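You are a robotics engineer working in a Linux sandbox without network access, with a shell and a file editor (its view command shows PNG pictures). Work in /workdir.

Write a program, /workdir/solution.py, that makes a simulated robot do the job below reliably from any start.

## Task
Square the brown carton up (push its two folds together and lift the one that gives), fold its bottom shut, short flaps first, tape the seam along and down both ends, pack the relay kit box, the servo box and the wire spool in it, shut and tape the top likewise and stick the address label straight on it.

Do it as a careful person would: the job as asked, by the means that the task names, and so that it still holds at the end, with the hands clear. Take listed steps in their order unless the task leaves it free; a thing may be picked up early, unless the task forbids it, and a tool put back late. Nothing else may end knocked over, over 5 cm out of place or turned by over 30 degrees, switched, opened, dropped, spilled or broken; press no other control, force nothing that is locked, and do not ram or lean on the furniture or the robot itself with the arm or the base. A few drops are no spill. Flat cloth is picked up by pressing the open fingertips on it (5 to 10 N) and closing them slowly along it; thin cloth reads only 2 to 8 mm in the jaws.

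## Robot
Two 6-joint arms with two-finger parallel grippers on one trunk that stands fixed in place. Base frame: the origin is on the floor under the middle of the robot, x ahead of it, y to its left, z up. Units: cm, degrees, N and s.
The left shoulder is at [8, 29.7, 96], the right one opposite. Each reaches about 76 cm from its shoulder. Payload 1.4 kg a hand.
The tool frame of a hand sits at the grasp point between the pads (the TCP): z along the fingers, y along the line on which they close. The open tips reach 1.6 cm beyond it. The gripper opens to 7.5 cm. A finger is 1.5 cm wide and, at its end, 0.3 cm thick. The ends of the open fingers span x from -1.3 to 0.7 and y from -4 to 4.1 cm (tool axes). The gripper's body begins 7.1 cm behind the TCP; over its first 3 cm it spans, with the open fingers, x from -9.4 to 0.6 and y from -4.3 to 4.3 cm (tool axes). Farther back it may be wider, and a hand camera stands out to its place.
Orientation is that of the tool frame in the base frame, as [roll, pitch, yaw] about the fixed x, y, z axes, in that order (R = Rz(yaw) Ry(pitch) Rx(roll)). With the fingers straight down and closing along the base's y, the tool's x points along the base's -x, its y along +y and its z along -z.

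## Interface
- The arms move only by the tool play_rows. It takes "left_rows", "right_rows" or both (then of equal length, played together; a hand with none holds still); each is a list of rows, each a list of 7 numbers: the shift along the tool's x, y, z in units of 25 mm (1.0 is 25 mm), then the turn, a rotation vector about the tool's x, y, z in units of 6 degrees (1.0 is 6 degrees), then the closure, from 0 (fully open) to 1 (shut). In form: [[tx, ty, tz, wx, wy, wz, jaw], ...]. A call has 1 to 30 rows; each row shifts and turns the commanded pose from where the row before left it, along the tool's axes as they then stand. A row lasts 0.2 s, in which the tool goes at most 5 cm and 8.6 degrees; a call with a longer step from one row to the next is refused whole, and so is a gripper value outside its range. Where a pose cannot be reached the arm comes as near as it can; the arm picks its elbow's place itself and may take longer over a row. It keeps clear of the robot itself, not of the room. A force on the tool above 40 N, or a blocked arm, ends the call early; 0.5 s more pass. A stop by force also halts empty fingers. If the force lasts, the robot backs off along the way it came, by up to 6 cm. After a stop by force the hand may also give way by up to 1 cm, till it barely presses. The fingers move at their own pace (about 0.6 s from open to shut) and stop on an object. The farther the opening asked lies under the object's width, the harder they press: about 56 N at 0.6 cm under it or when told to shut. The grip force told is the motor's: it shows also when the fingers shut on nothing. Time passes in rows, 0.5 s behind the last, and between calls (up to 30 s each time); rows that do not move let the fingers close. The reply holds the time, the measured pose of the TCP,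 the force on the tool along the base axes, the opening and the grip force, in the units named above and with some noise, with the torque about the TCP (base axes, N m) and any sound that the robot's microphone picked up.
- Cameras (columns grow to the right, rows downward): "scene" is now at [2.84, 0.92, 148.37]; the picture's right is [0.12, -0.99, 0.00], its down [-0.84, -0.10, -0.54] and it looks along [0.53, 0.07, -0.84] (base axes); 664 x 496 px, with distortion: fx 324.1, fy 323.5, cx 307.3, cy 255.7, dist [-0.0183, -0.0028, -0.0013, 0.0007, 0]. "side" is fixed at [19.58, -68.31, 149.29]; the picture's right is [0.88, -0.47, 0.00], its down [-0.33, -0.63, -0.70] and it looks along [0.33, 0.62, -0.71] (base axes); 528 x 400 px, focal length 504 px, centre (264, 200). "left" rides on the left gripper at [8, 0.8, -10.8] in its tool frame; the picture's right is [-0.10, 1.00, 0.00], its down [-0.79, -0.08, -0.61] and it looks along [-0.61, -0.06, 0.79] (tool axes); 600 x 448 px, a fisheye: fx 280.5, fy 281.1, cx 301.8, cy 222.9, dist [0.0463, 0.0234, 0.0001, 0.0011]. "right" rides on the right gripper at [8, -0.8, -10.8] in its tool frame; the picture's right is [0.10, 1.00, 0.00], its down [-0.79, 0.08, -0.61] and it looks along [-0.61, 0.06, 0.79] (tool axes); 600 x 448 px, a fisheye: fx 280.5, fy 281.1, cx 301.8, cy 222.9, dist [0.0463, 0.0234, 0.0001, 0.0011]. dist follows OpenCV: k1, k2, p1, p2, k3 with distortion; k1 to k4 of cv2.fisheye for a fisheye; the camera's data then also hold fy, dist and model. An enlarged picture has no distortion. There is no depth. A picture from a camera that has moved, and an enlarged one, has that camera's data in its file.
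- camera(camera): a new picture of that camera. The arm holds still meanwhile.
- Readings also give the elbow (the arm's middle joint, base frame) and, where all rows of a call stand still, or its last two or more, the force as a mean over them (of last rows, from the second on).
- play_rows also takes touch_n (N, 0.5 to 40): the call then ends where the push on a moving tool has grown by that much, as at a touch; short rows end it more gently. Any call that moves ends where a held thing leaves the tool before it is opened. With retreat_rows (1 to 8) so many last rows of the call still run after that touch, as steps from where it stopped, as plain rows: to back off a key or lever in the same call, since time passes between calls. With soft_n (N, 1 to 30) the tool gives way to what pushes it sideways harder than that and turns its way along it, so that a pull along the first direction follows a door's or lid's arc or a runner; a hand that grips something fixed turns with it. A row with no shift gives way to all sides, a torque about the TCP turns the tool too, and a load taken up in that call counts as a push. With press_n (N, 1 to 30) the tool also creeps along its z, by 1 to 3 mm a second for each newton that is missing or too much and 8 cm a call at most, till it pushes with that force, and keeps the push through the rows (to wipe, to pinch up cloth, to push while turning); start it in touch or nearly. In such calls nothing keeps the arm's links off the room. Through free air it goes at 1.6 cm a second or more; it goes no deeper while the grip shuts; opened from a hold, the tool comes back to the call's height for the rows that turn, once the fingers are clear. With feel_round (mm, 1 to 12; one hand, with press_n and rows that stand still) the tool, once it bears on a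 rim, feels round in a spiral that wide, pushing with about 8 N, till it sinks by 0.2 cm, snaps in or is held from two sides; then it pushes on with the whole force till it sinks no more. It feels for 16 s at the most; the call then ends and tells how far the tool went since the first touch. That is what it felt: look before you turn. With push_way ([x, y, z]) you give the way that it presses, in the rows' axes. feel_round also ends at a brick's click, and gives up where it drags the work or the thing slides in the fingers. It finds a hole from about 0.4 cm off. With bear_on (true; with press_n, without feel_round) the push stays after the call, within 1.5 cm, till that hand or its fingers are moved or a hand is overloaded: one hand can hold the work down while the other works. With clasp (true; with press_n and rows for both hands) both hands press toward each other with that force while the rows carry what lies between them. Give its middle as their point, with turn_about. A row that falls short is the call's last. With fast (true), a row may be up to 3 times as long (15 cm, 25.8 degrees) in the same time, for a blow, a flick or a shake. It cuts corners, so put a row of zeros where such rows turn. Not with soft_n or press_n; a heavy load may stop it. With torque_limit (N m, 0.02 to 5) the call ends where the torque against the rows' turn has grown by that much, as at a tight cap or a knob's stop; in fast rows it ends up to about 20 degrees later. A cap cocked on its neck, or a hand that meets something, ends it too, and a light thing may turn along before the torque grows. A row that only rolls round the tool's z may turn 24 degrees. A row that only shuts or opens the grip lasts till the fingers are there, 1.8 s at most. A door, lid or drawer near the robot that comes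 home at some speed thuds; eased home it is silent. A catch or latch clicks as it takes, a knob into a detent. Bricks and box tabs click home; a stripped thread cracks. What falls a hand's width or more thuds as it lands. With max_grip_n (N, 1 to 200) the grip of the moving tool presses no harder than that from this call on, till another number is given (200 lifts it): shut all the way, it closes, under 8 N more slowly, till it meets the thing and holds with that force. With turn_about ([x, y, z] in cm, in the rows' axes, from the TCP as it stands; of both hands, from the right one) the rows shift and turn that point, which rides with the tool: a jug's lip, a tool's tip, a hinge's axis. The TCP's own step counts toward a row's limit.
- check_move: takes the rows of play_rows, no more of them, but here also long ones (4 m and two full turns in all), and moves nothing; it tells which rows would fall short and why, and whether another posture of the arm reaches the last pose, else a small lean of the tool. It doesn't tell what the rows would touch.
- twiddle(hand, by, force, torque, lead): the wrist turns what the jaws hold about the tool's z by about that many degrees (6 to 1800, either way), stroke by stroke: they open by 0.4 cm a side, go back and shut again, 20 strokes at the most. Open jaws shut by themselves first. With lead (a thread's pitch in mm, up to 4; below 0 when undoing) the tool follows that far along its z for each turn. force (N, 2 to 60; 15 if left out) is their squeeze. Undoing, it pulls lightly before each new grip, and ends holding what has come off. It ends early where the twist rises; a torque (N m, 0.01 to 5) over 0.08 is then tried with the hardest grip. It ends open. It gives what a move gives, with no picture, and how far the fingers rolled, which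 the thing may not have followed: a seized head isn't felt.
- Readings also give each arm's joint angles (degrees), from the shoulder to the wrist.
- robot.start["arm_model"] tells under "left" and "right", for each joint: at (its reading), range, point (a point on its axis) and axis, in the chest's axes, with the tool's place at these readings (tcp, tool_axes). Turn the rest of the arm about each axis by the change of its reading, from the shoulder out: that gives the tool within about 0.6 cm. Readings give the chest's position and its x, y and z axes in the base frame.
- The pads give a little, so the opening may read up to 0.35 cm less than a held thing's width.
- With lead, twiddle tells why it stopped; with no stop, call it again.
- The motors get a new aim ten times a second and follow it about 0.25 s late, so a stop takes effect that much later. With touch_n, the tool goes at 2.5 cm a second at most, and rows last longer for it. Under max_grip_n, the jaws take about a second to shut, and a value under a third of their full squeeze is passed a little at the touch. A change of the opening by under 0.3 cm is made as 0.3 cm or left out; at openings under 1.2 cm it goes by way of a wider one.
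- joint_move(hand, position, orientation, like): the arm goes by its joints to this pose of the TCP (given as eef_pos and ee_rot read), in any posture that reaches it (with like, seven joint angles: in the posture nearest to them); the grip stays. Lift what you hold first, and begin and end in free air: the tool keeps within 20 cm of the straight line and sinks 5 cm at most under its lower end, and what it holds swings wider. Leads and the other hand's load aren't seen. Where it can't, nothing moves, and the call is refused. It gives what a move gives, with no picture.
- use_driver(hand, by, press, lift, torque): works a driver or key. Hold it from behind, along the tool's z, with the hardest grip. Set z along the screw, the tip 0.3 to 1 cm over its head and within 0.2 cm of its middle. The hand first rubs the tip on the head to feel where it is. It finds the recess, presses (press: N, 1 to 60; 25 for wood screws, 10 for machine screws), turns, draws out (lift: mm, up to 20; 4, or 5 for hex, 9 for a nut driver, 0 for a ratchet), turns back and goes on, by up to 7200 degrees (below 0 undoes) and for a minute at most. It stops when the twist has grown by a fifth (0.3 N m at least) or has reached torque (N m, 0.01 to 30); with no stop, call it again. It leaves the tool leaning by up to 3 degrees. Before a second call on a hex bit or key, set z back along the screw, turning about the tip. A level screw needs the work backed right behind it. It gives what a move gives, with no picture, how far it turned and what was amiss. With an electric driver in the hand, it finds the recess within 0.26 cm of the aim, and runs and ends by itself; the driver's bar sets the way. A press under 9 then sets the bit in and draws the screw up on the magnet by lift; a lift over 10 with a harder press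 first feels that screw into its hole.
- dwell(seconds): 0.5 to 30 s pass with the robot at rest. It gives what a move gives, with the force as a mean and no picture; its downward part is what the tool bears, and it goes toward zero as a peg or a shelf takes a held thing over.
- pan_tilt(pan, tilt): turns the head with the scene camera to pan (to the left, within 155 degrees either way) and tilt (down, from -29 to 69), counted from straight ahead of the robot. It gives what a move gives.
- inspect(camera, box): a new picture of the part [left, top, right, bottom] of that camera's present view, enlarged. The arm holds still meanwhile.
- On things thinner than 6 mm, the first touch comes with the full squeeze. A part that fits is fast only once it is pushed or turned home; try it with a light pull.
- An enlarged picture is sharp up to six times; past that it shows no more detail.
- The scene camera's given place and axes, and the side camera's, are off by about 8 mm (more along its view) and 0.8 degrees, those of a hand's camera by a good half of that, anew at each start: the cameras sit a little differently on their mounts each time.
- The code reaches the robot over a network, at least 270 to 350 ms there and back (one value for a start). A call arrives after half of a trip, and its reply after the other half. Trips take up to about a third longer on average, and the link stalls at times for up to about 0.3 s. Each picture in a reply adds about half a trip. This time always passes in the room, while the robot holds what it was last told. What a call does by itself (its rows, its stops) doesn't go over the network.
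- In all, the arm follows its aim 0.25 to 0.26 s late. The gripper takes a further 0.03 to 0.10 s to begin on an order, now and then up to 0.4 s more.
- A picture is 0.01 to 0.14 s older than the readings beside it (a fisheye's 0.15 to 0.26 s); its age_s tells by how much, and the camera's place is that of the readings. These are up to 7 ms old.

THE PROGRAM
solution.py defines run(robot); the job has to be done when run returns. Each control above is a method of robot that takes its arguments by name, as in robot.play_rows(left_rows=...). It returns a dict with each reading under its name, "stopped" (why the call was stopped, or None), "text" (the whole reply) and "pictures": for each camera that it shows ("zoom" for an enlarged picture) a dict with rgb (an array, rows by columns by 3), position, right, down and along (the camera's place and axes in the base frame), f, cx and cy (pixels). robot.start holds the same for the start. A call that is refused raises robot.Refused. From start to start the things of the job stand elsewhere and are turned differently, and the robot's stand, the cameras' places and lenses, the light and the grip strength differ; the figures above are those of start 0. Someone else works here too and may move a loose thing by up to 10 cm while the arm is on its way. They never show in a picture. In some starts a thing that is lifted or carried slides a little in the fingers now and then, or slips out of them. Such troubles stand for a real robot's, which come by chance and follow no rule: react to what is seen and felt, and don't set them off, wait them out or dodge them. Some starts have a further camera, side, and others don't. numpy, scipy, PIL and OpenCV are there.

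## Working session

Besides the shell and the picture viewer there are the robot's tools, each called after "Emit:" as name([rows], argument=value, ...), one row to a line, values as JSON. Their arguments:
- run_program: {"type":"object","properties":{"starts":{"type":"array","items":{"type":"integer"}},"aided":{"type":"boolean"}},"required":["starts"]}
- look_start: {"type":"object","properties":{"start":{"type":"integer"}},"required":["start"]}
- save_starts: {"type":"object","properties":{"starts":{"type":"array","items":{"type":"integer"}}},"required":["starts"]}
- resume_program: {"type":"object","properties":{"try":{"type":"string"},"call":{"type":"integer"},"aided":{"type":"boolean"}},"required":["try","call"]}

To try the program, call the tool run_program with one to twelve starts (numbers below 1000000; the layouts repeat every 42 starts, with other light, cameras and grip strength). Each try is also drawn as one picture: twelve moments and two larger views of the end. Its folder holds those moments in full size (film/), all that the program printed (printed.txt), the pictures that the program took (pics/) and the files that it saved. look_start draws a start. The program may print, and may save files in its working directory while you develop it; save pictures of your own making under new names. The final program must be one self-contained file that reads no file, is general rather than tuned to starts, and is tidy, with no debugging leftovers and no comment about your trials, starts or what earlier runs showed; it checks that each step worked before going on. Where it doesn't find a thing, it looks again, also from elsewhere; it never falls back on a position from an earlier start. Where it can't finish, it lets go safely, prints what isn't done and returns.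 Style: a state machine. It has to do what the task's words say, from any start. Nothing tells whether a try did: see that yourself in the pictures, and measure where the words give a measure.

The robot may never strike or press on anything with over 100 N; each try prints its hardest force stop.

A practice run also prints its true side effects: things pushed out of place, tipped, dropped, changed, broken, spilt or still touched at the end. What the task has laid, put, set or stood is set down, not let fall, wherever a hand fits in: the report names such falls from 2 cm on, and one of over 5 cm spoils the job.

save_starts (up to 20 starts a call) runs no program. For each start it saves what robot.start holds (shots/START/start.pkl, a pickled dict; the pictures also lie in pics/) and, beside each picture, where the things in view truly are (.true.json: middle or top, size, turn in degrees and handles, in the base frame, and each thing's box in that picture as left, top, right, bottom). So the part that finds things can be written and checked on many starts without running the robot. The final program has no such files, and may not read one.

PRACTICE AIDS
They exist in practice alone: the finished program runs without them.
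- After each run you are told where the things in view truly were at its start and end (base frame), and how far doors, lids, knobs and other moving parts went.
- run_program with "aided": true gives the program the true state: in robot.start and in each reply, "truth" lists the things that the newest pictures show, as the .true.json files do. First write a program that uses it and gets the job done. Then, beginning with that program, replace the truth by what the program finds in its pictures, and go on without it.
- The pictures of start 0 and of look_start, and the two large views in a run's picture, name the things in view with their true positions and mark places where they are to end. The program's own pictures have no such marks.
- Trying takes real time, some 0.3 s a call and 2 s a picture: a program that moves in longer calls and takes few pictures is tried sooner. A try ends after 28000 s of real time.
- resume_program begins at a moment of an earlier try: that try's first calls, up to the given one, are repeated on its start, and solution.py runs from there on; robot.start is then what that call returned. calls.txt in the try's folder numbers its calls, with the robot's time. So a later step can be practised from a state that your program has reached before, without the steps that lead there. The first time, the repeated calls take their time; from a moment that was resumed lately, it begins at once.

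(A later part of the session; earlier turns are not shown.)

```bash
cd /workdir && cat src/a_geom.py src/b_arm.py src/c_motion.py
```

```text
import re
from collections import Counter, namedtuple
from itertools import chain, islice

import cv2
import numpy as np
from scipy import ndimage, optimize
from scipy.spatial.transform import Rotation

X, Y, Z = np.eye(3)
LEFT, RIGHT = 'left', 'right'
HANDS = (LEFT, RIGHT)
SIGN = {LEFT: 1, RIGHT: -1}
OTHER = {LEFT: RIGHT, RIGHT: LEFT}


class Failed(Exception):
    """A step did not work."""


class Moved(Failed):
    """A thing is no longer where it was seen."""


# ---------------------------------------------------------------- geometry (cm, degrees)

def vec(*values):
    return np.array(values, float)


def unit(v):
    return v / np.maximum(np.linalg.norm(v, axis=-1, keepdims=True), 1e-12)


def cos(a):
    return np.cos(np.radians(a))


def sin(a):
    return np.sin(np.radians(a))


def wrap(a, period=360):
    return (a + period / 2) % period - period / 2


def heading(v):
    return float(np.degrees(np.arctan2(v[1], v[0])))


def turn(rotvec):
    return Rotation.from_rotvec(np.radians(rotvec)).as_matrix()


def rotvec(R):
    return np.degrees(Rotation.from_matrix(R).as_rotvec())


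def rot(axis, angle):
    """Rotations about a coordinate axis (0, 1, 2); the angle may be an array."""
    angle = np.asarray(angle, float)
    R = np.zeros(angle.shape + (3, 3))
    i, j = (axis + 1) % 3, (axis + 2) % 3
    R[..., axis, axis] = 1
    R[..., i, i] = R[..., j, j] = cos(angle)
    R[..., j, i] = sin(angle)
    R[..., i, j] = -sin(angle)
    return R


def rx(angle):
    return rot(0, angle)


def ry(angle):
    return rot(1, angle)


def rz(angle):
    return rot(2, angle)


def grid(*axes):
    """All combinations of the given values, one array for each axis."""
    return [a.ravel().astype(float) for a in np.meshgrid(*axes, indexing='ij')]


def steps_between(a, b, step, angle):
    need = max(np.linalg.norm(b[0] - a[0]) / step, np.linalg.norm(rotvec(a[1].T @ b[1])) / angle)
    return max(1, int(np.ceil(need - 1e-9)))


def between(a, b, count):
    """Poses from just after a up to b."""
    w = rotvec(a[1].T @ b[1])
    return [(a[0] + (b[0] - a[0]) * k / count, a[1] @ turn(w * k / count)) for k in range(1, count + 1)]


class Box:
    """An oriented box; with `corner` its upright edges are rounded."""

    def __init__(self, centre, half, R=np.eye(3), corner=0.0):
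        self.centre, self.half, self.R, self.corner = np.array(centre, float), np.array(half, float), R, corner

    def distance(self, points):
        d = np.abs((points - self.centre) @ self.R) - self.half
        flat = np.hypot(np.maximum(d[..., 0] + self.corner, 0), np.maximum(d[..., 1] + self.corner, 0))
        flat += np.minimum(np.maximum(d[..., 0], d[..., 1]) + self.corner, 0) - self.corner
        return np.hypot(np.maximum(flat, 0), np.maximum(d[..., 2], 0)) + np.minimum(np.maximum(flat, d[..., 2]), 0)


def gap(balls, boxes):
    """Least distance, up to 8 cm, between each set of balls (..., n, 4) and the boxes."""
    least = np.full(balls.shape[:-2], 8.0)
    for box in boxes:
        local = np.abs((balls[..., :3] - box.centre) @ box.R) - box.half
        rough = np.maximum(np.maximum(local[..., 0], local[..., 1]), local[..., 2]) - balls[..., 3]
        near = rough < least[..., None]
        if near.any():
            rough[near] = box.distance(balls[near][:, :3]) - balls[near][:, 3]
            least = np.minimum(least, rough.min(-1))
    return least


def ball_gap(balls, others):
    d = np.linalg.norm(balls[..., :, None, :3] - others[..., None, :, :3], axis=-1)
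    return (d - balls[..., :, None, 3] - others[..., None, :, 3]).min((-1, -2))


# ---------------------------------------------------------------- the arms: kinematics and shape

LIMITS = np.array([[-148, 173], [-88, 118], [2, 175], [-88, 88], [2, 178], [-118, 118]], float)
STIFFNESS = vec(280, 280, 280, 13.5, 13.5, 13.5)        # of the joints, N m / rad
LEVERS = vec(55, 55, 45, 30, 25, 18)                    # cm that the hand sweeps per radian of a joint
TIP = vec(0, 0, 1.6)                                    # the fingertips in the tool frame
DOWN = np.diag([-1.0, 1.0, -1.0])                       # fingers down, hand camera toward the robot
PLATE = Box([0, 0, 81.5], [15.5, 45, 5.3])              # the arms stand on it
BODY = [Box([0, 0, 81.3], [17, 42, 5]), Box([-7, 0, 115], [6, 6, 35], corner=6),
        *[Box([4.5, y, 95], [8.8, 8.8, 9], corner=8.8) for y in (-30, 30)]]
FINGER = np.array([(.4, .15, 1.4, .25), (-.3, .15, 1.4, .25), (.4, .35, 0, .4), (-1.4, .35, 0, .4),
                   (.1, .7, -2, .75), (-1.4, .7, -2, .75), (-2.8, .7, -2, .75), (-.3, 1.2, -4.2, 1.2),
                   (-2.8, 1.2, -4.2, 1.2), (-5.3, 1.2, -4.2, 1.2), (-7.8, 1.4, -5.8, 1.3)])
PALM = np.array([(x, y, -7.5, 1.5) for x in (-8, -5.5, -3, -.4) for y in (-3.1, 0, 3.1)]
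                + [(-4.2, 0, z, 2.9) for z in (-10.5, -13.5, -16.6)] + [(-7.7, 0, -9.5, 1.8)]
                + [(x, 0, -12.2, .9) for x in (0, 2, 4, 6)] + [(9, 0, -12, 1.9)])
TIP_BALLS, FINGER_BALLS = 8, 22                         # so many leading balls of a hand are fingertips and fingers
UP_TO_WRIST = slice(-10)


def shoulder_base(hand):
    return vec(6, 30 * SIGN[hand], 96)


def forward(hand, q):
    """Joint points, joint axes, TCP and tool axes for joint angles (..., 6)."""
    q, s = np.asarray(q, float), SIGN[hand]
    a = [q[..., k, None] for k in range(6)]
    out = cos(a[0]) * X - s * sin(a[0]) * Y
    across = np.cross(Z, out)
    base = shoulder_base(hand) + 0 * out
    shoulder = base + 2 * out
    elbow = shoulder + 26.4 * (sin(a[1]) * out + cos(a[1]) * Z)
    fore = a[1] + a[2]
    wrist = elbow + 24.5 * (sin(fore) * out + cos(fore) * Z) + 6 * (sin(fore) * Z - cos(fore) * out)
    pitch = fore + a[3] - 90
    link, up = cos(pitch) * out - sin(pitch) * Z, sin(pitch) * out + cos(pitch) * Z
    hub = wrist + 7.4 * link
    z = sin(a[4]) * link - s * cos(a[4]) * across
    x = -cos(a[5]) * up + s * sin(a[5]) * np.cross(z, up)
    points = np.stack([base, shoulder, elbow, wrist, hub, hub], -2)
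    axes = np.stack([-s * Z + 0 * out, across, across, across, s * up, -s * z], -2)
    return points, axes, hub + 16.63 * z + 4.4 * x, np.stack([x, np.cross(z, x), z], -1)


def inverse(hand, p, R):
    """Joint angles for tool poses, and how many degrees they keep from the joints' ends."""
    s, x, z = SIGN[hand], R[..., 0], R[..., 2]
    hub = p - 4.4 * x - 16.63 * z - shoulder_base(hand)
    radius = np.hypot(hub[..., 0], hub[..., 1])
    out = hub * vec(1, 1, 0) / radius[..., None]
    pitch = np.arctan2(-z[..., 2], (z * out).sum(-1))
    side = np.arcsin(np.clip((z * np.cross(Z, out)).sum(-1), -1, 1))
    r, h = radius - 2 - 7.4 * np.cos(pitch), hub[..., 2] + 7.4 * np.sin(pitch)
    upper, fore = 26.4, np.hypot(24.5, 6)
    bend = np.arccos(np.clip((r * r + h * h - upper ** 2 - fore ** 2) / (2 * upper * fore), -1, cos(16)))
    q2 = np.arctan2(r, h) - np.arctan2(fore * np.sin(bend), upper + fore * np.cos(bend))
    q4 = bend + np.arctan2(6, 24.5)
    x0 = -np.sin(pitch)[..., None] * out - np.cos(pitch)[..., None] * Z
    roll = np.arctan2((x * np.cross(z, x0)).sum(-1), (x * x0).sum(-1))
    q = np.degrees(np.stack([-s * np.arctan2(hub[..., 1], hub[..., 0]), q2, q4,
                             wrap(np.pi / 2 + pitch - q2 - q4, 2 * np.pi), np.pi / 2 + s * side, -s * roll], -1))
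    stretch = 8 * (upper + fore - 0.5 - np.hypot(r, h))
    return q, np.minimum(joint_room(q), stretch)


def joint_room(q):
    return np.minimum(q - LIMITS[:, 0], LIMITS[:, 1] - q).min(-1)


def nearest_pose(hand, q):
    """The tool's pose at joint angles that are kept off their ends."""
    return forward(hand, np.clip(q, *(LIMITS + (1, -1)).T))[2:]


def hand_balls(opening, load=()):
    finger = FINGER + vec(0, opening / 2, 0, 0)
    both = np.stack([finger, finger * vec(1, -1, 1, 1)], 1).reshape(-1, 4)
    return np.vstack([both, PALM, np.reshape(load, (-1, 4))])


def arm_balls(hand, q, opening=0.0, load=()):
    """Balls (..., n, 4) that cover the hand, what it carries, and the arm."""
    points, axes, p, R = forward(hand, q)
    local = hand_balls(opening, load)
    shoulder, elbow, wrist, hub = (points[..., k, :] for k in (1, 2, 3, 4))
    across, up = axes[..., 1, :], SIGN[hand] * axes[..., 4, :]
    crook = elbow + 6 * np.cross(unit(wrist - elbow), across)
    links = [(hub + k * up, 3.2) for k in (4, 7)] + [(wrist + k * across, 3.3) for k in (-1.5, 1.5)]
    links += [((wrist + hub) / 2 + 5 * up, 3.0)]
    links += [(crook + (wrist - crook) * k, 3.7) for k in (0, .2, .4, .6, .8)]
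    links += [(shoulder + (elbow - shoulder) * k, 4.3) for k in (.2, .4, .6, .8, 1)]
    centres = np.concatenate([p[..., None, :] + local[:, :3] @ np.swapaxes(R, -1, -2),
                              np.stack([c for c, _ in links], -2)], -2)
    radii = np.r_[local[:, 3], [r for _, r in links]]
    return np.concatenate([centres, np.broadcast_to(radii[:, None], centres.shape[:-1] + (1,))], -1)


def pressing(hand, pose, force, at=TIP):
    """The pose to command so that the soft joints stand at `pose` while the point `at` pushes with `force`."""
    q = inverse(hand, *pose)[0]
    points, axes, p, R = forward(hand, q)
    torque = np.cross(axes, (p + R @ at - points) / 100) @ np.asarray(force, float)
    return nearest_pose(hand, q + np.degrees(torque / STIFFNESS))


def pointing(yaw, pitch, roll=0):
    """Tool axes with the fingers toward `yaw`, `pitch` below level; at roll 0 the hand camera is underneath."""
    return rz(yaw) @ ry(np.asarray(pitch) - 90) @ DOWN @ rz(roll)


def tip_at(point, R):
    return point - R @ TIP, R


# ---------------------------------------------------------------- moving the arms

class Arms:
    """Keeps the commanded poses, plans ways round obstacles and plays them as rows."""

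    def __init__(self, robot, obstacles):
        self.robot, self.obstacles, self.reply = robot, obstacles, robot.start
        self.aim = {hand: self.pose(hand) for hand in HANDS}
        self.jaw = {hand: 0.0 for hand in HANDS}
        self.load = {hand: () for hand in HANDS}
        self.astray = set()                             # hands whose commanded pose is only roughly known
        self.random = np.random.default_rng(0)

    def pose(self, hand):
        R = Rotation.from_euler('xyz', self.reply[hand + '_ee_rot'], degrees=True).as_matrix()
        return np.array(self.reply[hand + '_eef_pos']), R

    def point(self, hand, local=TIP):
        p, R = self.pose(hand)
        return p + R @ local

    def opening(self, hand):
        return self.reply[hand + '_grip_width']

    def balls(self, hand):
        return arm_balls(hand, inverse(hand, *self.pose(hand))[0], self.opening(hand), self.load[hand])

    def play(self, paths, jaws=None, jaws_over=(0, 0), **options):
        """Plays lists of poses for one or both hands; the jaws change over the given share of them.

        Returns whether every row ran."""
        count = max(len(path) for path in paths.values())
        before, rows = dict(self.jaw), {}
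        self.jaw.update(jaws or {})
        for hand, path in paths.items():
            path = list(zip(*nearest_pose(hand, inverse(hand, *map(np.array, zip(*path)))[0])))
            paths[hand] = path = [self.aim[hand]] + path + path[-1:] * (count - len(path))
            jaw = np.interp(np.arange(1, count + 1) / count, np.add(jaws_over, [-1e-6, 0]), [before[hand], self.jaw[hand]])
            rows[hand] = [[*map(float, a[1].T @ (b[0] - a[0]) / 2.5), *map(float, rotvec(a[1].T @ b[1]) / 6), float(j)]
                          for a, b, j in zip(path, path[1:], jaw)]
            self.aim[hand] = path[-1]
        for first in range(0, count, 30):
            self.reply = self.robot.play_rows(**{h + '_rows': r[first:first + 30] for h, r in rows.items()}, **options)
            if self.reply['stopped'] or 'out of reach' in self.reply['text']:
                self.astray.update(paths)
                self.aim.update({hand: self._stop_on(hand, path, first) for hand, path in paths.items()})
                return False
        return True

    def _stop_on(self, hand, path, first):
        """Where on its path the commanded pose of a hand stands after a call that ended early."""
        touch = re.search(r'on the row (\d+)', self.reply['stopped'] or '')
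        short = re.search(r'(\w+) hand out of reach.*?row (\d+).*?short by ([\d.]+) cm', self.reply['text'])
        if touch:
            row = min(first + int(touch[1]), len(path) - 1)
            start, end = path[max(0, row - 4)][0], path[row][0]
            return start + unit(end - start) * ((self.pose(hand)[0] - start) @ unit(end - start)), path[row][1]
        if short and not self.reply['stopped']:
            a, b = path[first + int(short[2]) - 1:][:2]
            lag = float(short[3]) / max(np.linalg.norm(b[0] - a[0]), 0.1) if short[1] == hand else 0
            return [a, *between(a, b, 10)][round(10 * max(1 - lag, 0))]
        return self.pose(hand)

    def follow(self, stations, step=2.5, jaws=None, **options):
        """Goes in straight lines through stations, each a dict of poses for the hands that move."""
        last, paths = dict(self.aim), {hand: [] for hand in stations[0]}
        for station in stations:
            count = max(steps_between(last[hand], station[hand], step, 3 * min(step, 2.5)) for hand in paths)
            for hand in paths:
                paths[hand] += between(last[hand], station[hand], count)
            last = station
        return self.play(paths, jaws, **options)

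    def line(self, hand, *poses, jaw=None, **options):
        return self.follow([{hand: pose} for pose in poses], jaws=None if jaw is None else {hand: jaw}, **options)

    def shift(self, hand, by, **options):
        return self.line(hand, (self.aim[hand][0] + by, self.aim[hand][1]), **options)

    def grip(self, hands, jaw, **options):
        """Opens or shuts the jaws of hands at rest; returns the narrowest opening."""
        for _ in range(2):
            if self.play({hand: [self.aim[hand]] * 4 for hand in hands}, dict.fromkeys(hands, jaw), **options):
                break
        return min(self.opening(hand) for hand in hands)

    def wait(self, seconds):
        self.reply = self.robot.dwell(seconds=seconds)

    def resettle(self, hand):
        """Makes the commanded pose of a hand in free air known again."""
        if hand in self.astray:
            p, R = self.aim[hand]
            self.reply = self.robot.joint_move(hand=hand, position=p.tolist(), like=np.insert(inverse(hand, p, R)[0], 2, 0).tolist(),
                                               orientation=Rotation.from_matrix(R).as_euler('xyz', degrees=True).tolist())
            self.astray.discard(hand)

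    def travel(self, goals, jaw=None, room=2.0):
        """Takes hands to poses by ways that keep clear of everything: together where they can, else one after the other."""
        for _ in range(3):
            paths = {hand: self._path(hand, goal, jaw, room) for hand, goal in goals.items()}
            count = max(len(path) for path in paths.values())
            if len(paths) == 2:
                balls = [arm_balls(hand, np.array([inverse(hand, *pose)[0] for pose in path + path[-1:] * (count - len(path))]),
                                   7.5, self.load[hand])[:, ::2] for hand, path in paths.items()]
                if ball_gap(*balls).min() < 4:
                    for hand, goal in goals.items():
                        self.travel({hand: goal}, jaw, room)
                    return
            late = 1 - 2 / max(count, 2)
            if self.play(paths, None if jaw is None else dict.fromkeys(goals, jaw), (late, late)):
                return
            room += 1
        raise Failed('an arm is blocked')

    def _path(self, hand, goal, jaw, room):
        opening = self.opening(hand) if jaw is None else max(self.opening(hand), 7.5 * (1 - jaw))
        end, spare = inverse(hand, *goal)
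        if spare < 0:
            raise Failed('a pose is out of reach')
        way, path = self._find_way(hand, inverse(hand, *self.aim[hand])[0], end, opening, room), []
        for a, b in zip(way, way[1:]):
            count = max(1, int(np.abs(np.radians(b - a) * LEVERS).max() / 6))
            while True:
                poses = list(zip(*forward(hand, np.linspace(a, b, count + 1))[2:]))
                if all(steps_between(u, v, 4.2, 8.2) == 1 for u, v in zip(poses, poses[1:])):
                    break
                count += 1 + count // 6
            path += poses[1:] + poses[-1:]
        return path

    def _find_way(self, hand, start, end, opening, room):
        boxes, other = self.obstacles(), self.balls(OTHER[hand])[TIP_BALLS::2] + vec(0, 0, 0, 1)

        def gaps(q):
            balls = arm_balls(hand, q, opening, self.load[hand])
            return np.stack([gap(balls, [box]) for box in boxes] + [gap(balls[..., UP_TO_WRIST, :], BODY), ball_gap(balls, other)], -1)

        def sweep(a, b):
            return np.linalg.norm(np.radians(b - a) * LEVERS, axis=-1)

        ends = [(q, gaps(q) - 0.3) for q in (start, end)]

        def free(a, b):
            q = np.linspace(a, b, 2 + int(sweep(a, b) / 1.5))
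            need = np.minimum(room, np.minimum(*[g + 0.1 * sweep(e, q)[:, None] for e, g in ends]))
            return bool((gaps(q) >= need).all())

        if free(start, end):
            return [start, end]
        trees = [[(start, None)], [(end, None)]]
        for attempt in range(1500):
            tree, opposite = trees[attempt % 2], trees[1 - attempt % 2]
            root = tree[self.random.integers(len(tree))][0]
            target = root + self.random.normal(size=6) * vec(1, 1, 1, 1.5, 1.5, 2) * self.random.uniform(3, 25)
            if attempt < 8:
                p, R = forward(hand, tree[0][0])[2:]
                target = inverse(hand, p + (4 + 2 * attempt) * (Z if attempt % 4 < 2 else -R[:, 2]), R)[0]
            target = np.clip(target, LIMITS[:, 0] + 6, LIMITS[:, 1] - 6)
            target[2], target[4] = max(target[2], 30), np.clip(target[4], 15, 165)
            near = min(tree, key=lambda node: sweep(node[0], target))
            if not free(near[0], target):
                continue
            tree.append((target, near))
            meet = min(opposite, key=lambda node: sweep(node[0], target))
            if free(target, meet[0]):
                way = self._branch(tree[-1])[::-1] + self._branch(meet)
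                way = way[::-1] if attempt % 2 else way
                short = [0]
                while short[-1] < len(way) - 1:
                    here = short[-1]
                    short.append(next(k for k in range(len(way) - 1, here, -1) if k == here + 1 or free(way[here], way[k])))
                return [way[k] for k in short]
        raise Failed('no free way for the %s arm' % hand)

    @staticmethod
    def _branch(node):
        way = []
        while node:
            way.append(node[0])
            node = node[1]
        return way
```

```bash
cd /workdir && cat src/e_carton.py src/g_room.py src/h_plans.py
```

```text
# ---------------------------------------------------------------- the carton

LENGTH, WIDTH, DEPTH, FLAP, BOARD = 21.0, 15.0, 10.1, 7.5, 0.33
FLOOR = 2 * BOARD
LONG, SHORT = [0, 2], [1, 3]                            # numbers of the walls
WALLS, FLAPS, FAR_FLAPS = range(4), range(4, 8), range(8, 12)       # numbers of the panels


class Carton:
    """Four walls, hinged to a parallelogram, with four flaps at each end; it rests on the table at (x, y, heading).

    Its x runs along the seam and its z to the end that is being worked on; `tilt` turns it about x, to 90 when it lies on
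    a long wall. `corner` is 2 when it is flat and 90 when it is square. Flaps are open at 0 and shut at 90; the first four
    belong to the working end. `contents` holds the places of the packed things in the carton's own axes."""

    def __init__(self, place, tilt=0.0, corner=90.0, flaps=(0,) * 8, contents=()):
        self.place, self.tilt, self.corner, self.flaps = np.array(place, float), tilt, corner, np.array(flaps, float)
        self.R, self.contents = rz(place[2]) @ rx(tilt), dict(contents)
        across = vec(cos(corner), sin(corner), 0)
        way = np.tile([X, across, -X, -across], (3, 1))
        out, up, short = np.cross(way, Z), np.repeat([1, 1, -1], 4)[:, None] * Z, np.arange(12) % 2
        angle = np.r_[np.zeros(4), self.flaps][:, None]
        along, face = cos(angle) * up - sin(angle) * out, cos(angle) * out + sin(angle) * up
        flap = np.arange(12) > 3
        hinges = np.tile([-WIDTH * across, LENGTH * X, WIDTH * across, -LENGTH * X], (3, 1)) / 2
        hinges += up * np.where(flap, DEPTH / 2 - BOARD * short, -DEPTH / 2)[:, None]
        self.half = np.c_[np.where(short, WIDTH, LENGTH) / 2 - 0.2 * flap * (1 + short), np.full(12, BOARD / 2),
                          np.where(flap, FLAP, DEPTH) / 2]
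        self.axes = self.R @ np.stack([np.cross(face, along), face, along], -1)
        middles = (hinges + along * self.half[:, 2:] + face * BOARD / 2) @ self.R.T
        points = middles[:, None] + (CUBE * self.half[:, None]) @ np.swapaxes(self.axes, 1, 2)
        self.centre = vec(place[0], place[1], TABLE - points[..., 2].min())
        self.hinges, self.middles, self.points = self.centre + hinges @ self.R.T, self.centre + middles, self.centre + points

    def but(self, **changes):
        return Carton(**{**{key: getattr(self, key) for key in ('place', 'tilt', 'corner', 'flaps', 'contents')}, **changes})

    def folded(self, walls, angle):
        flaps = self.flaps.copy()
        flaps[walls] = angle
        return self.but(flaps=flaps)

    def toward(self, goal, share):
        return self.but(**{key: (1 - share) * getattr(self, key) + share * getattr(goal, key) for key in ('place', 'tilt', 'corner')})

    def half_turned(self):
        """The same standing carton, counted from its opposite wall."""
        return self.but(place=self.place + vec(0, 0, 180), flaps=self.flaps[[2, 3, 0, 1, 6, 7, 4, 5]],
                        contents={name: -place for name, place in self.contents.items()})

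    def facing(self, course):
        """The same standing carton, with a heading within 90 degrees of `course`."""
        carton = self if abs(wrap(self.place[2] - course)) <= 90 else self.half_turned()
        return carton.but(place=vec(*self.place[:2], course + wrap(carton.place[2] - course)))

    def other_end(self):
        """The same carton, with the other end as the working end."""
        return Carton(self.place, wrap(self.tilt + 180), 180 - self.corner, self.flaps[[6, 5, 4, 7, 2, 1, 0, 3]])

    def at(self, *local):
        return self.centre + self.R @ local

    def on_top(self, x, y, z=0.0):
        """A point counted from the middle of the shut working end."""
        return self.at(x, y, z + DEPTH / 2 + BOARD)

    def loose_flaps(self, refolded):
        """The flaps that show from above, with the angles at which each may stand."""
        if self.tilt or self.flaps[LONG].min() > 80:
            return {}
        shown = LONG if self.flaps[LONG].max() > 30 else WALLS
        if refolded:
            return {k: np.arange(-40, 92 if k in LONG else 130, 3.0) for k in shown}
        return {k: np.arange(-24, 25, 3.0) for k in shown if self.flaps[k] < 30}

    def outward(self, wall):
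        return self.axes[wall, :, 1]

    def panels(self, numbers=range(12), padding=0.0):
        """Boxes for the panels, padded on the outside."""
        return [Box(self.middles[k] + padding / 2 * self.axes[k, :, 1], self.half[k] + padding / 2 * Y, self.axes[k]) for k in numbers]

    def hull(self):
        local = (self.points.reshape(-1, 3) - self.centre) @ self.R
        return Box(self.at(*(local.max(0) + local.min(0)) / 2), np.ptp(local, axis=0) / 2, self.R)

    def feet(self):
        return self.middles[self.points[..., 2].min(1) < TABLE + 1.5]

    def frame(self):
        """Points along the edges of the panels."""
        shares = np.array([(x, 0, z) for x in np.linspace(-1, 1, 7) for z in (-1, 1)] + [(-1, 0, 0), (1, 0, 0)])
        return (self.middles[:, None] + (shares * self.half[:, None]) @ np.swapaxes(self.axes, 1, 2)).reshape(-1, 3)


# ---------------------------------------------------------------- what stands where

SOLIDS = {                                              # centre, half sizes and corner radius, in a thing's own axes
    **{name: [(half[2] * Z, half, half[0] * (name == SPOOL))] for name, (_, half) in ITEMS.items()},
    'label': [((3.4, 0, 3.8), (5.1, 6, 3.8), 0), ((0, 0, FEED_HEIGHT), (5.7, 3.8, 0.1), 0)],
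    'gun': [((0, 0, 2.5), (6.3, 1.1, 2.5), 0), ((12.9, 1.45, 3), (5.3, 5.3, 3), 5.3), ((19.5, -2.3, 2.9), (5, 3.6, 2.9), 1)],
    'leaflet': [((11 + 1.2 * k, 0, 2.2 + 4.4 * k), (11 - 0.4 * k, 22, 2.3), 0) for k in range(6)],
    'wall': [((0, 20, 30), (150, 20, 80), 0)],
}


class Room:
    """The places (x, y, heading) of the things, and of the table's near edge, heading across the table."""

    def __init__(self):
        self.places, self.edge = {}, None

    def boxes(self, *without):
        boxes = [Box([50, 0, TABLE - 20], [200, 200, 20])]
        for name, place in self.places.items():
            if name not in without:
                boxes += [Box(placed(np.array(c, float), place), half, rz(place[2]), corner) for c, half, corner in SOLIDS[name]]
        return boxes

    def on_table(self, points):
        return (points - vec(*self.edge[:2], TABLE)) @ rz(self.edge[2])[:, 0]

    def footing(self, carton):
        """How far the middles of the panels that the carton rests on lie inside the table's edge."""
        return self.on_table(carton.feet()).min()

    def room_round(self, carton):
        """How far the carton keeps from the things, the robot and the table's edge."""
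        return min(gap(np.insert(carton.frame(), 3, 0, axis=-1), self.boxes()[1:] + [PLATE]), self.footing(carton) + 0.5)

    def lets_through(self, course):
        need = min(0.8, self.room_round(course[0]) - 0.3)
        return all(self.room_round(carton) > need for carton in course[1:])


class Courses:
    """Candidate courses of poses (candidate, step) for one hand, with the room (cm) that the tightest pose of each leaves.

    Six degrees of a joint's play count as a centimetre."""

    def __init__(self, hand, p, R, cost=0.0, opening=0.0, load=()):
        self.hand, self.opening, self.load = hand, opening, load
        self.p = np.broadcast_to(p, np.broadcast_shapes(p.shape, R.shape[:-1]))
        self.R = np.broadcast_to(R, self.p.shape + (3,))
        self.q, spare = inverse(hand, self.p, self.R)
        self.room = np.minimum(spare, 84 - np.abs(self.q[..., 4] - 90)).min(-1) / 6
        self.cost, self.checks = cost + 0 * self.room, []
        self.clear(BODY, part=UP_TO_WRIST, slack=0.3)

    def clear(self, boxes, steps=slice(None), part=slice(None), weight=1.0, slack=0.0):
        """Asks that a part of the arm keeps clear of the boxes at some steps."""
        self.checks.append((boxes, steps, part, weight, slack))
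        return self

    def ranked(self, count=1, enough=2.0):
        """The best courses; the checks are made lazily, most promising courses first."""
        hope = np.minimum(self.room, enough) - self.cost
        order = [k for k in np.argsort(-hope) if self.room[k] > 0]
        found = []
        for first in range(0, len(order), 60):
            some = order[first:first + 60]
            if len(found) == count and found[-1].score >= hope[some[0]]:
                break
            balls, room = arm_balls(self.hand, self.q[some], self.opening, self.load), self.room[some]
            for boxes, steps, part, weight, slack in self.checks:
                alive = room > 0
                if alive.any():
                    room[alive] = np.minimum(room[alive], weight * (gap(balls[alive][:, steps, part], boxes).min(-1) + slack))
            found += [Plan(min(r, enough) - self.cost[k], {self.hand: list(zip(self.p[k], self.R[k]))}, b, k)
                      for k, r, b in zip(some, room, balls) if r > 0]
            found = sorted(found, key=lambda plan: -plan.score)[:count]
        return found

    def best(self, enough=2.0):
        return (self.ranked(1, enough) or [None])[0]


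Plan = namedtuple('Plan', 'score poses balls number goal', defaults=(None,) * 3)     # poses: a course for each hand
FINGERS, BEYOND_TIPS, BEYOND_FINGERS = slice(TIP_BALLS, FINGER_BALLS), slice(TIP_BALLS, None), slice(FINGER_BALLS, None)


def top(plans, goal=None):
    best = max((plan for plan in plans if plan), key=lambda plan: plan.score, default=None)
    return best._replace(goal=goal) if best and goal else best


def best_pair(first, second, count, goal=None):
    """The best two courses that keep the hands apart when they are played together."""
    ones = first.ranked(count)
    twos = second.ranked(count) if ones else []
    best = None
    for a, b in sorted(((a, b) for a in ones for b in twos), key=lambda two: -two[0].score - two[1].score)[:200]:
        apart = ball_gap(a.balls, b.balls).min() - 0.5
        score = min(a.score, b.score, apart)
        if apart > 0 and (best is None or score > best.score):
            best = Plan(score, {**a.poses, **b.poses}, goal=goal)
            if score < apart:
                break
    return best


# ---------------------------------------------------------------- planning the work on the carton

FLAP_BITE = 1.7                                         # the grasp point lies so far inside a flap's edge
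PINCH_OPEN, PINCH_SHUT, PINCH_DEPTH = 7.2, 2.1, 3.0
WIDEST_CORNER, SAG = 135, 8
SQUARING_HANDS = np.array([(-20.5, 0, 3, 1), (-24, -3, 7, 4), (19.5, 0, 3, 1), (20, -3, 7, 4)])      # beside the flat carton


def apply(R, v):
    return (R @ v[..., None])[..., 0]


def stations(room, carton, ideal, spread=30, beside=np.zeros((0, 4))):
    """Free places for the carton, those nearest to the ideal one first, with room if possible for some balls beside it."""
    x, y, off = grid(np.arange(29, 66, 3), np.arange(-36, 37, 3), np.arange(-spread, spread + 1, 10))
    course = ideal[2] + off + np.round(0.5 * (np.degrees(np.arctan2(y, x)) - heading(ideal)))
    model, things = carton.but(place=vec(0, 0, 0)), room.boxes()[1:] + [PLATE]
    points, feet, hands = (part @ np.swapaxes(rz(course), 1, 2) + np.stack([x, y, 0 * x], -1)[:, None]
                           for part in (model.frame()[::3], model.feet(), beside[:, :3] + TABLE * Z))
    free = np.minimum(gap(np.insert(points, 3, 0, axis=-1), things), 3 * room.on_table(feet).min(-1) - 1.5)
    overhang = np.maximum(-room.on_table(points).min(-1), 0)
    cost = np.hypot(x - ideal[0], y - ideal[1]) / 4 + np.abs(off) / 10 + np.maximum(6 - free, 0) / 2 + overhang / 5
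    if len(beside):
        cost += np.maximum(2 - gap(np.insert(hands, 3, beside[:, 3], axis=-1), things), 0)
    return [carton.but(place=vec(x[k], y[k], course[k])) for k in np.argsort(cost)[:300] if free[k] > 1.5]


def first_good(candidates, plan, good=1.0, patience=40):
    """The first candidate whose plan scores well, or else the best of those tried, with its plan."""
    best = None, None
    for count, candidate in enumerate(candidates):
        made = plan(candidate)
        if made and (not best[1] or made.score > best[1].score):
            best = candidate, made
        if best[1] and best[1].score >= good * (1 - count / patience):
            break
    return best


def fold_arc(flat, tip, angles):
    """The way of a fingertip that lifts the fold which gives, from where it touches."""
    angles = np.array(angles, float)[:, None]
    return tip[..., None, :] + (WIDTH + 0.2) * ((cos(angles) - 1) * flat.R[:, 0] + np.maximum(sin(angles) - 0.035, 0) * Z)


def plan_squaring(room, flat):
    """The left fingertip stands behind one fold while the right one pushes the other and lifts it.

    The carton gives most easily when the left finger meets the lower board and the right finger the upper one."""
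    if room.room_round(flat.but(corner=105)) < 0.5 or PLATE.distance(flat.at(0, 0, DEPTH / 2 + FLAP)) < 8:
        return None
    courses = []
    for hand, tilts, best_tilt in ((LEFT, (29, 33, 39), 33), (RIGHT, (4, 8, 11), 8)):
        s = SIGN[hand]
        off, tilt, lean = grid((-3, -1.5, 0, 1.5, 3), tilts, range(0, 61, 10))
        R = (rz(flat.place[2] + 90) @ rx(-s * tilt) @ ry(-lean) @ DOWN)[:, None]
        tip = placed(np.stack([0 * off - s * (LENGTH + WIDTH + 2.8) / 2, off, 0 * off + 0.2], -1), flat.place)
        way = tip[:, None] + 0 * fold_arc(flat, tip, [0] * 5) if hand == LEFT else fold_arc(flat, tip, (0, 30, 60, 85, 110))
        cost = np.abs(off) / 10 + np.abs(tilt - best_tilt) / 15 + np.abs(lean - 30) / 100
        courses.append(Courses(hand, way - R @ TIP, R, cost).clear(room.boxes()[1:]).clear(room.boxes()[:1], part=BEYOND_FINGERS))
    return best_pair(*courses, count=4)


def plan_drag(room, flat, goal):
    """Two fingertips press on the flat carton and slide it toward a goal, turning it by 45 degrees at the most."""
    angle = wrap(goal.place[2] - flat.place[2])
    goal = flat.toward(goal.but(place=vec(*goal.place[:2], flat.place[2] + angle)), 1 / np.ceil(abs(angle) / 45 + 0.01))
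    course = [flat.toward(goal, share) for share in np.linspace(0, 1, 4)]
    if not room.lets_through(course):
        return None
    pairs = []
    for swing in (0, -25, 25):
        line = heading(flat.centre) / 2 + swing - (goal.place[2] - flat.place[2]) / 2
        courses = []
        for hand in HANDS:
            tips = np.array([c.centre + 9 * SIGN[hand] * rz(line + c.place[2] - flat.place[2]) @ Y for c in course])
            tips[:, 2] = TABLE + 1
            yaw, pitch = grid(range(-90, 91, 15), range(40, 91, 10))
            R = pointing(yaw, pitch)[:, None]
            courses.append(Courses(hand, tips - R @ TIP, R, (90 - pitch) / 100).clear(room.boxes(), part=BEYOND_FINGERS))
        pairs.append(best_pair(*courses, count=8))
    return top(pairs, goal)


def flap_courses(room, hand, carton, course, wall, lift, cost=0.0):
    """Ways to hold a flap while the carton goes through a course.

    The first and last poses are clear of the flap; the second has it between the jaws, before it bends."""
    off, lean, flip = grid(np.arange(-4.5, 4.6, 1.5) * (1.5 if wall in LONG else 1), range(-75, 76, 15), (0, 180))
    course = [carton, carton] + course + course[-1:]
    axes = np.array([c.axes[4 + wall] for c in course])
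    p = np.array([c.middles[4 + wall] for c in course]) + (FLAP / 2 - FLAP_BITE) * axes[..., 2]
    p[1] -= (0.3 * Z + 0.5 * axes[0, :, 2]) * bool(carton.tilt)
    p[0], p[-1] = p[1] + 4.5 * axes[0, :, 2], p[-1] + 4.3 * axes[-1, :, 2]
    p[3:-2, 2] += lift
    axes[:2] = axes[2]
    courses = Courses(hand, p + off[:, None, None] * axes[..., 0], axes @ (ry(lean) @ DOWN @ rz(flip))[:, None],
                      cost + np.abs(lean) / 150 + np.abs(off) / 20, 3.5)
    for step in (2, len(course) // 2, -2):
        courses.clear(course[step].panels([4 + wall]), [step], BEYOND_FINGERS)
        courses.clear(course[step].panels(set(range(12)) - {4 + wall}), [step], slack=0.3)
    if carton.tilt:
        courses.clear(carton.panels(set(FLAPS) - {4 + wall}), [0, 1], slack=-1.5)
    return courses.clear(room.boxes())


def plan_carry(room, carton, goal):
    """One hand takes the standing carton by an open flap and turns or slides it to the goal."""
    course = [carton.toward(goal, share) for share in np.linspace(0, 1, 7)]
    if not room.lets_through(course):
        return None
    walls = [wall for wall in WALLS if carton.flaps[wall] < 30]
    return top((flap_courses(room, hand, carton, course, wall, 0.2).best() for hand in HANDS for wall in walls), goal)


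def plan_raising(room, tube, goal):
    """One hand lifts the lying carton by its upper flap, which bends up to meet the slanting hand.

    The carton hangs askew from that flap, so it lands on its near edge, short of the goal, and is then rocked upright."""
    landing = goal.but(tilt=SAG, place=goal.place - np.r_[2.7 * goal.R[:2, 1], 0])
    if room.footing(landing) < 1:
        return None
    plans = []
    for bend in (20, 30, 40, 50):
        course = [tube.toward(landing, share).but(tilt=tilt).folded([2], -SAG)
                  for share, tilt in ((0, 90 - bend + SAG), (0.25, 50), (0.5, 33), (0.8, 18), (1, SAG), (1, SAG))]
        course = [tube.folded([2], -bend), *course, goal]
        if room.lets_through(course):
            plans += [flap_courses(room, hand, tube, course, 2, vec(1, 3, 3, 3, 3, 0.3), (bend / 48) ** 2).best() for hand in HANDS]
    return top(plans, goal)


def plan_shear(room, carton, corner):
    """The hands hold opposite flaps and shear the tube to the given corner and back to square."""
    pairs = []
    for share in (0.5, 0, 1):
        corners = np.r_[np.linspace(carton.corner, corner, 5), (corner + 90) / 2, 90]
        course = [carton.but(corner=c, place=carton.place - share * (c - carton.corner) * Z) for c in corners]
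        if room.lets_through(course):
            pairs += [best_pair(flap_courses(room, LEFT, carton, course, wall, 0.1),
                                flap_courses(room, RIGHT, carton, course, (wall + 2) % 4, 0.1), 12, course[-1])
                      for wall in WALLS if carton.outward(wall)[1] > -0.3]
    return top(pairs)


def flap_arc(carton, wall, angles, radius):
    """Points on the outside of a flap at the given angles."""
    angles, out = np.array(angles, float)[:, None], carton.outward(wall)
    return carton.hinges[4 + wall] + radius * (cos(angles) * Z - sin(angles) * out) + 0.5 * (cos(angles) * out + sin(angles) * Z)


def facing_walls(carton, walls):
    """For each hand the wall that lies on its side."""
    order = sorted(walls, key=lambda wall: -(carton.outward(wall) @ rz(heading(carton.centre) / 2))[1])
    return dict(zip(HANDS, order))


def plan_short(room, carton):
    """Each open hand folds a short flap in with one finger, then pinches it against its wall."""
    courses = []
    for hand, wall in facing_walls(carton, SHORT).items():
        off, lean, slant, flip = grid(np.arange(-4, 4.1, 1), range(-30, 31, 5), (0, 20, 40), (0, 180))
        frame, out, hinge = carton.axes[wall], carton.outward(wall), carton.hinges[4 + wall]
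        pinch = hinge - ((PINCH_OPEN + PINCH_SHUT) / 2 - BOARD) * out
        inner = np.vstack([flap_arc(carton, wall, (-25, 10, 50, 90), 5.5), pinch - PINCH_DEPTH * Z, pinch + 3 * Z])
        R = frame @ rx(-slant[:, None] * vec(1, 1, 0.8, 0.3, 0, 0.3)) @ (ry(lean) @ DOWN @ rz(flip))[:, None]
        outer = R[..., 1] * np.sign(R[..., 1] @ out)[..., None]
        p = inner + PINCH_OPEN / 2 * outer - R @ TIP + off[:, None, None] * frame[:, 0]
        cost = np.abs(off) / 20 + np.abs(lean) / 100 + slant / 200
        courses.append(Courses(hand, p, R, cost, PINCH_OPEN).clear(carton.panels([0, 2, 4, 6]), weight=1.5).clear(room.boxes()))
    return best_pair(*courses, count=10)


LONG_ANGLES, LONG_RADIUS = (-30, 0, 25, 50, 75, 90), 6.0


def plan_long(room, carton):
    """Each closed hand folds a long flap down; the last pose stands against the wall below that flap."""
    courses = []
    for hand, wall in facing_walls(carton, LONG).items():
        yaw, pitch, roll = grid(range(-180, 180, 15), range(30, 91, 10), range(-105, 106, 15))
        R = pointing(yaw, pitch, roll)[:, None]
        tips = np.vstack([flap_arc(carton, wall, LONG_ANGLES, LONG_RADIUS), flap_arc(carton, wall, [0], -0.3)])
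        one = Courses(hand, tips - R @ TIP, R, np.abs(roll) / 500 + 1 + R[:, 0, :, 2] @ unit(carton.outward(wall) + Z))
        for step, angle in ((1, 0), (3, 50), (5, 90), (6, 0)):
            flap = carton.folded(LONG, angle).panels([4 + wall])
            one.clear(flap, [step], FINGERS, 3, 0.35).clear(flap, [step], BEYOND_FINGERS)
        beyond = Box(carton.centre - 11.5 * carton.outward(wall), [30, 10, 40], carton.R)
        courses.append(one.clear([beyond] + room.boxes() + carton.panels(WALLS), part=BEYOND_FINGERS))
    return best_pair(*courses, count=6)


def plan_clasp(room, carton, goal):
    """The fingertips clasp the short walls and carry the carton; the first and last poses stand off the walls."""
    course = [carton.toward(goal, share) for share in np.linspace(0, 1, 7)]
    if not room.lets_through(course):
        return None
    course = course[:1] * 2 + course + course[-1:] * 2
    frames, lift = np.array([c.R for c in course]), np.r_[0, 0, [1.5] * 7, 0, 0][:, None] * Z
    courses = []
    for hand, wall in facing_walls(carton, SHORT).items():
        side = 2 - wall
        swing, slant, roll = grid(range(-180, 180, 15), (25, 35, 45, 55), range(-180, 180, 30))
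        R = frames @ (rx(swing) @ pointing(90 + 90 * side, slant, roll))[:, None]
        off = side * (LENGTH / 2 + BOARD + np.r_[3, np.zeros(9), 3])
        p = np.array([c.at(x, 0, -1) for c, x in zip(course, off)]) + lift - R @ TIP
        one = Courses(hand, p, R, slant / 200).clear(room.boxes())
        for step in (1, 5, 9):
            one.clear([course[step].hull()], [step], BEYOND_FINGERS, slack=0.5)
        courses.append(one)
    return best_pair(*courses, count=6, goal=goal)


def plan_move(room, carton, goal):
    """Moves the standing carton by an open flap, or clasped when it has none."""
    return (plan_carry if carton.flaps[:4].min() < 30 else plan_clasp)(room, carton, goal)


def weakest(main, *others):
    """The main plan, scored by the worst of it and of the others, which are only made when needed."""
    for other in others:
        other = main and other()
        main = other and main._replace(score=min(main.score, other.score))
    return main
```

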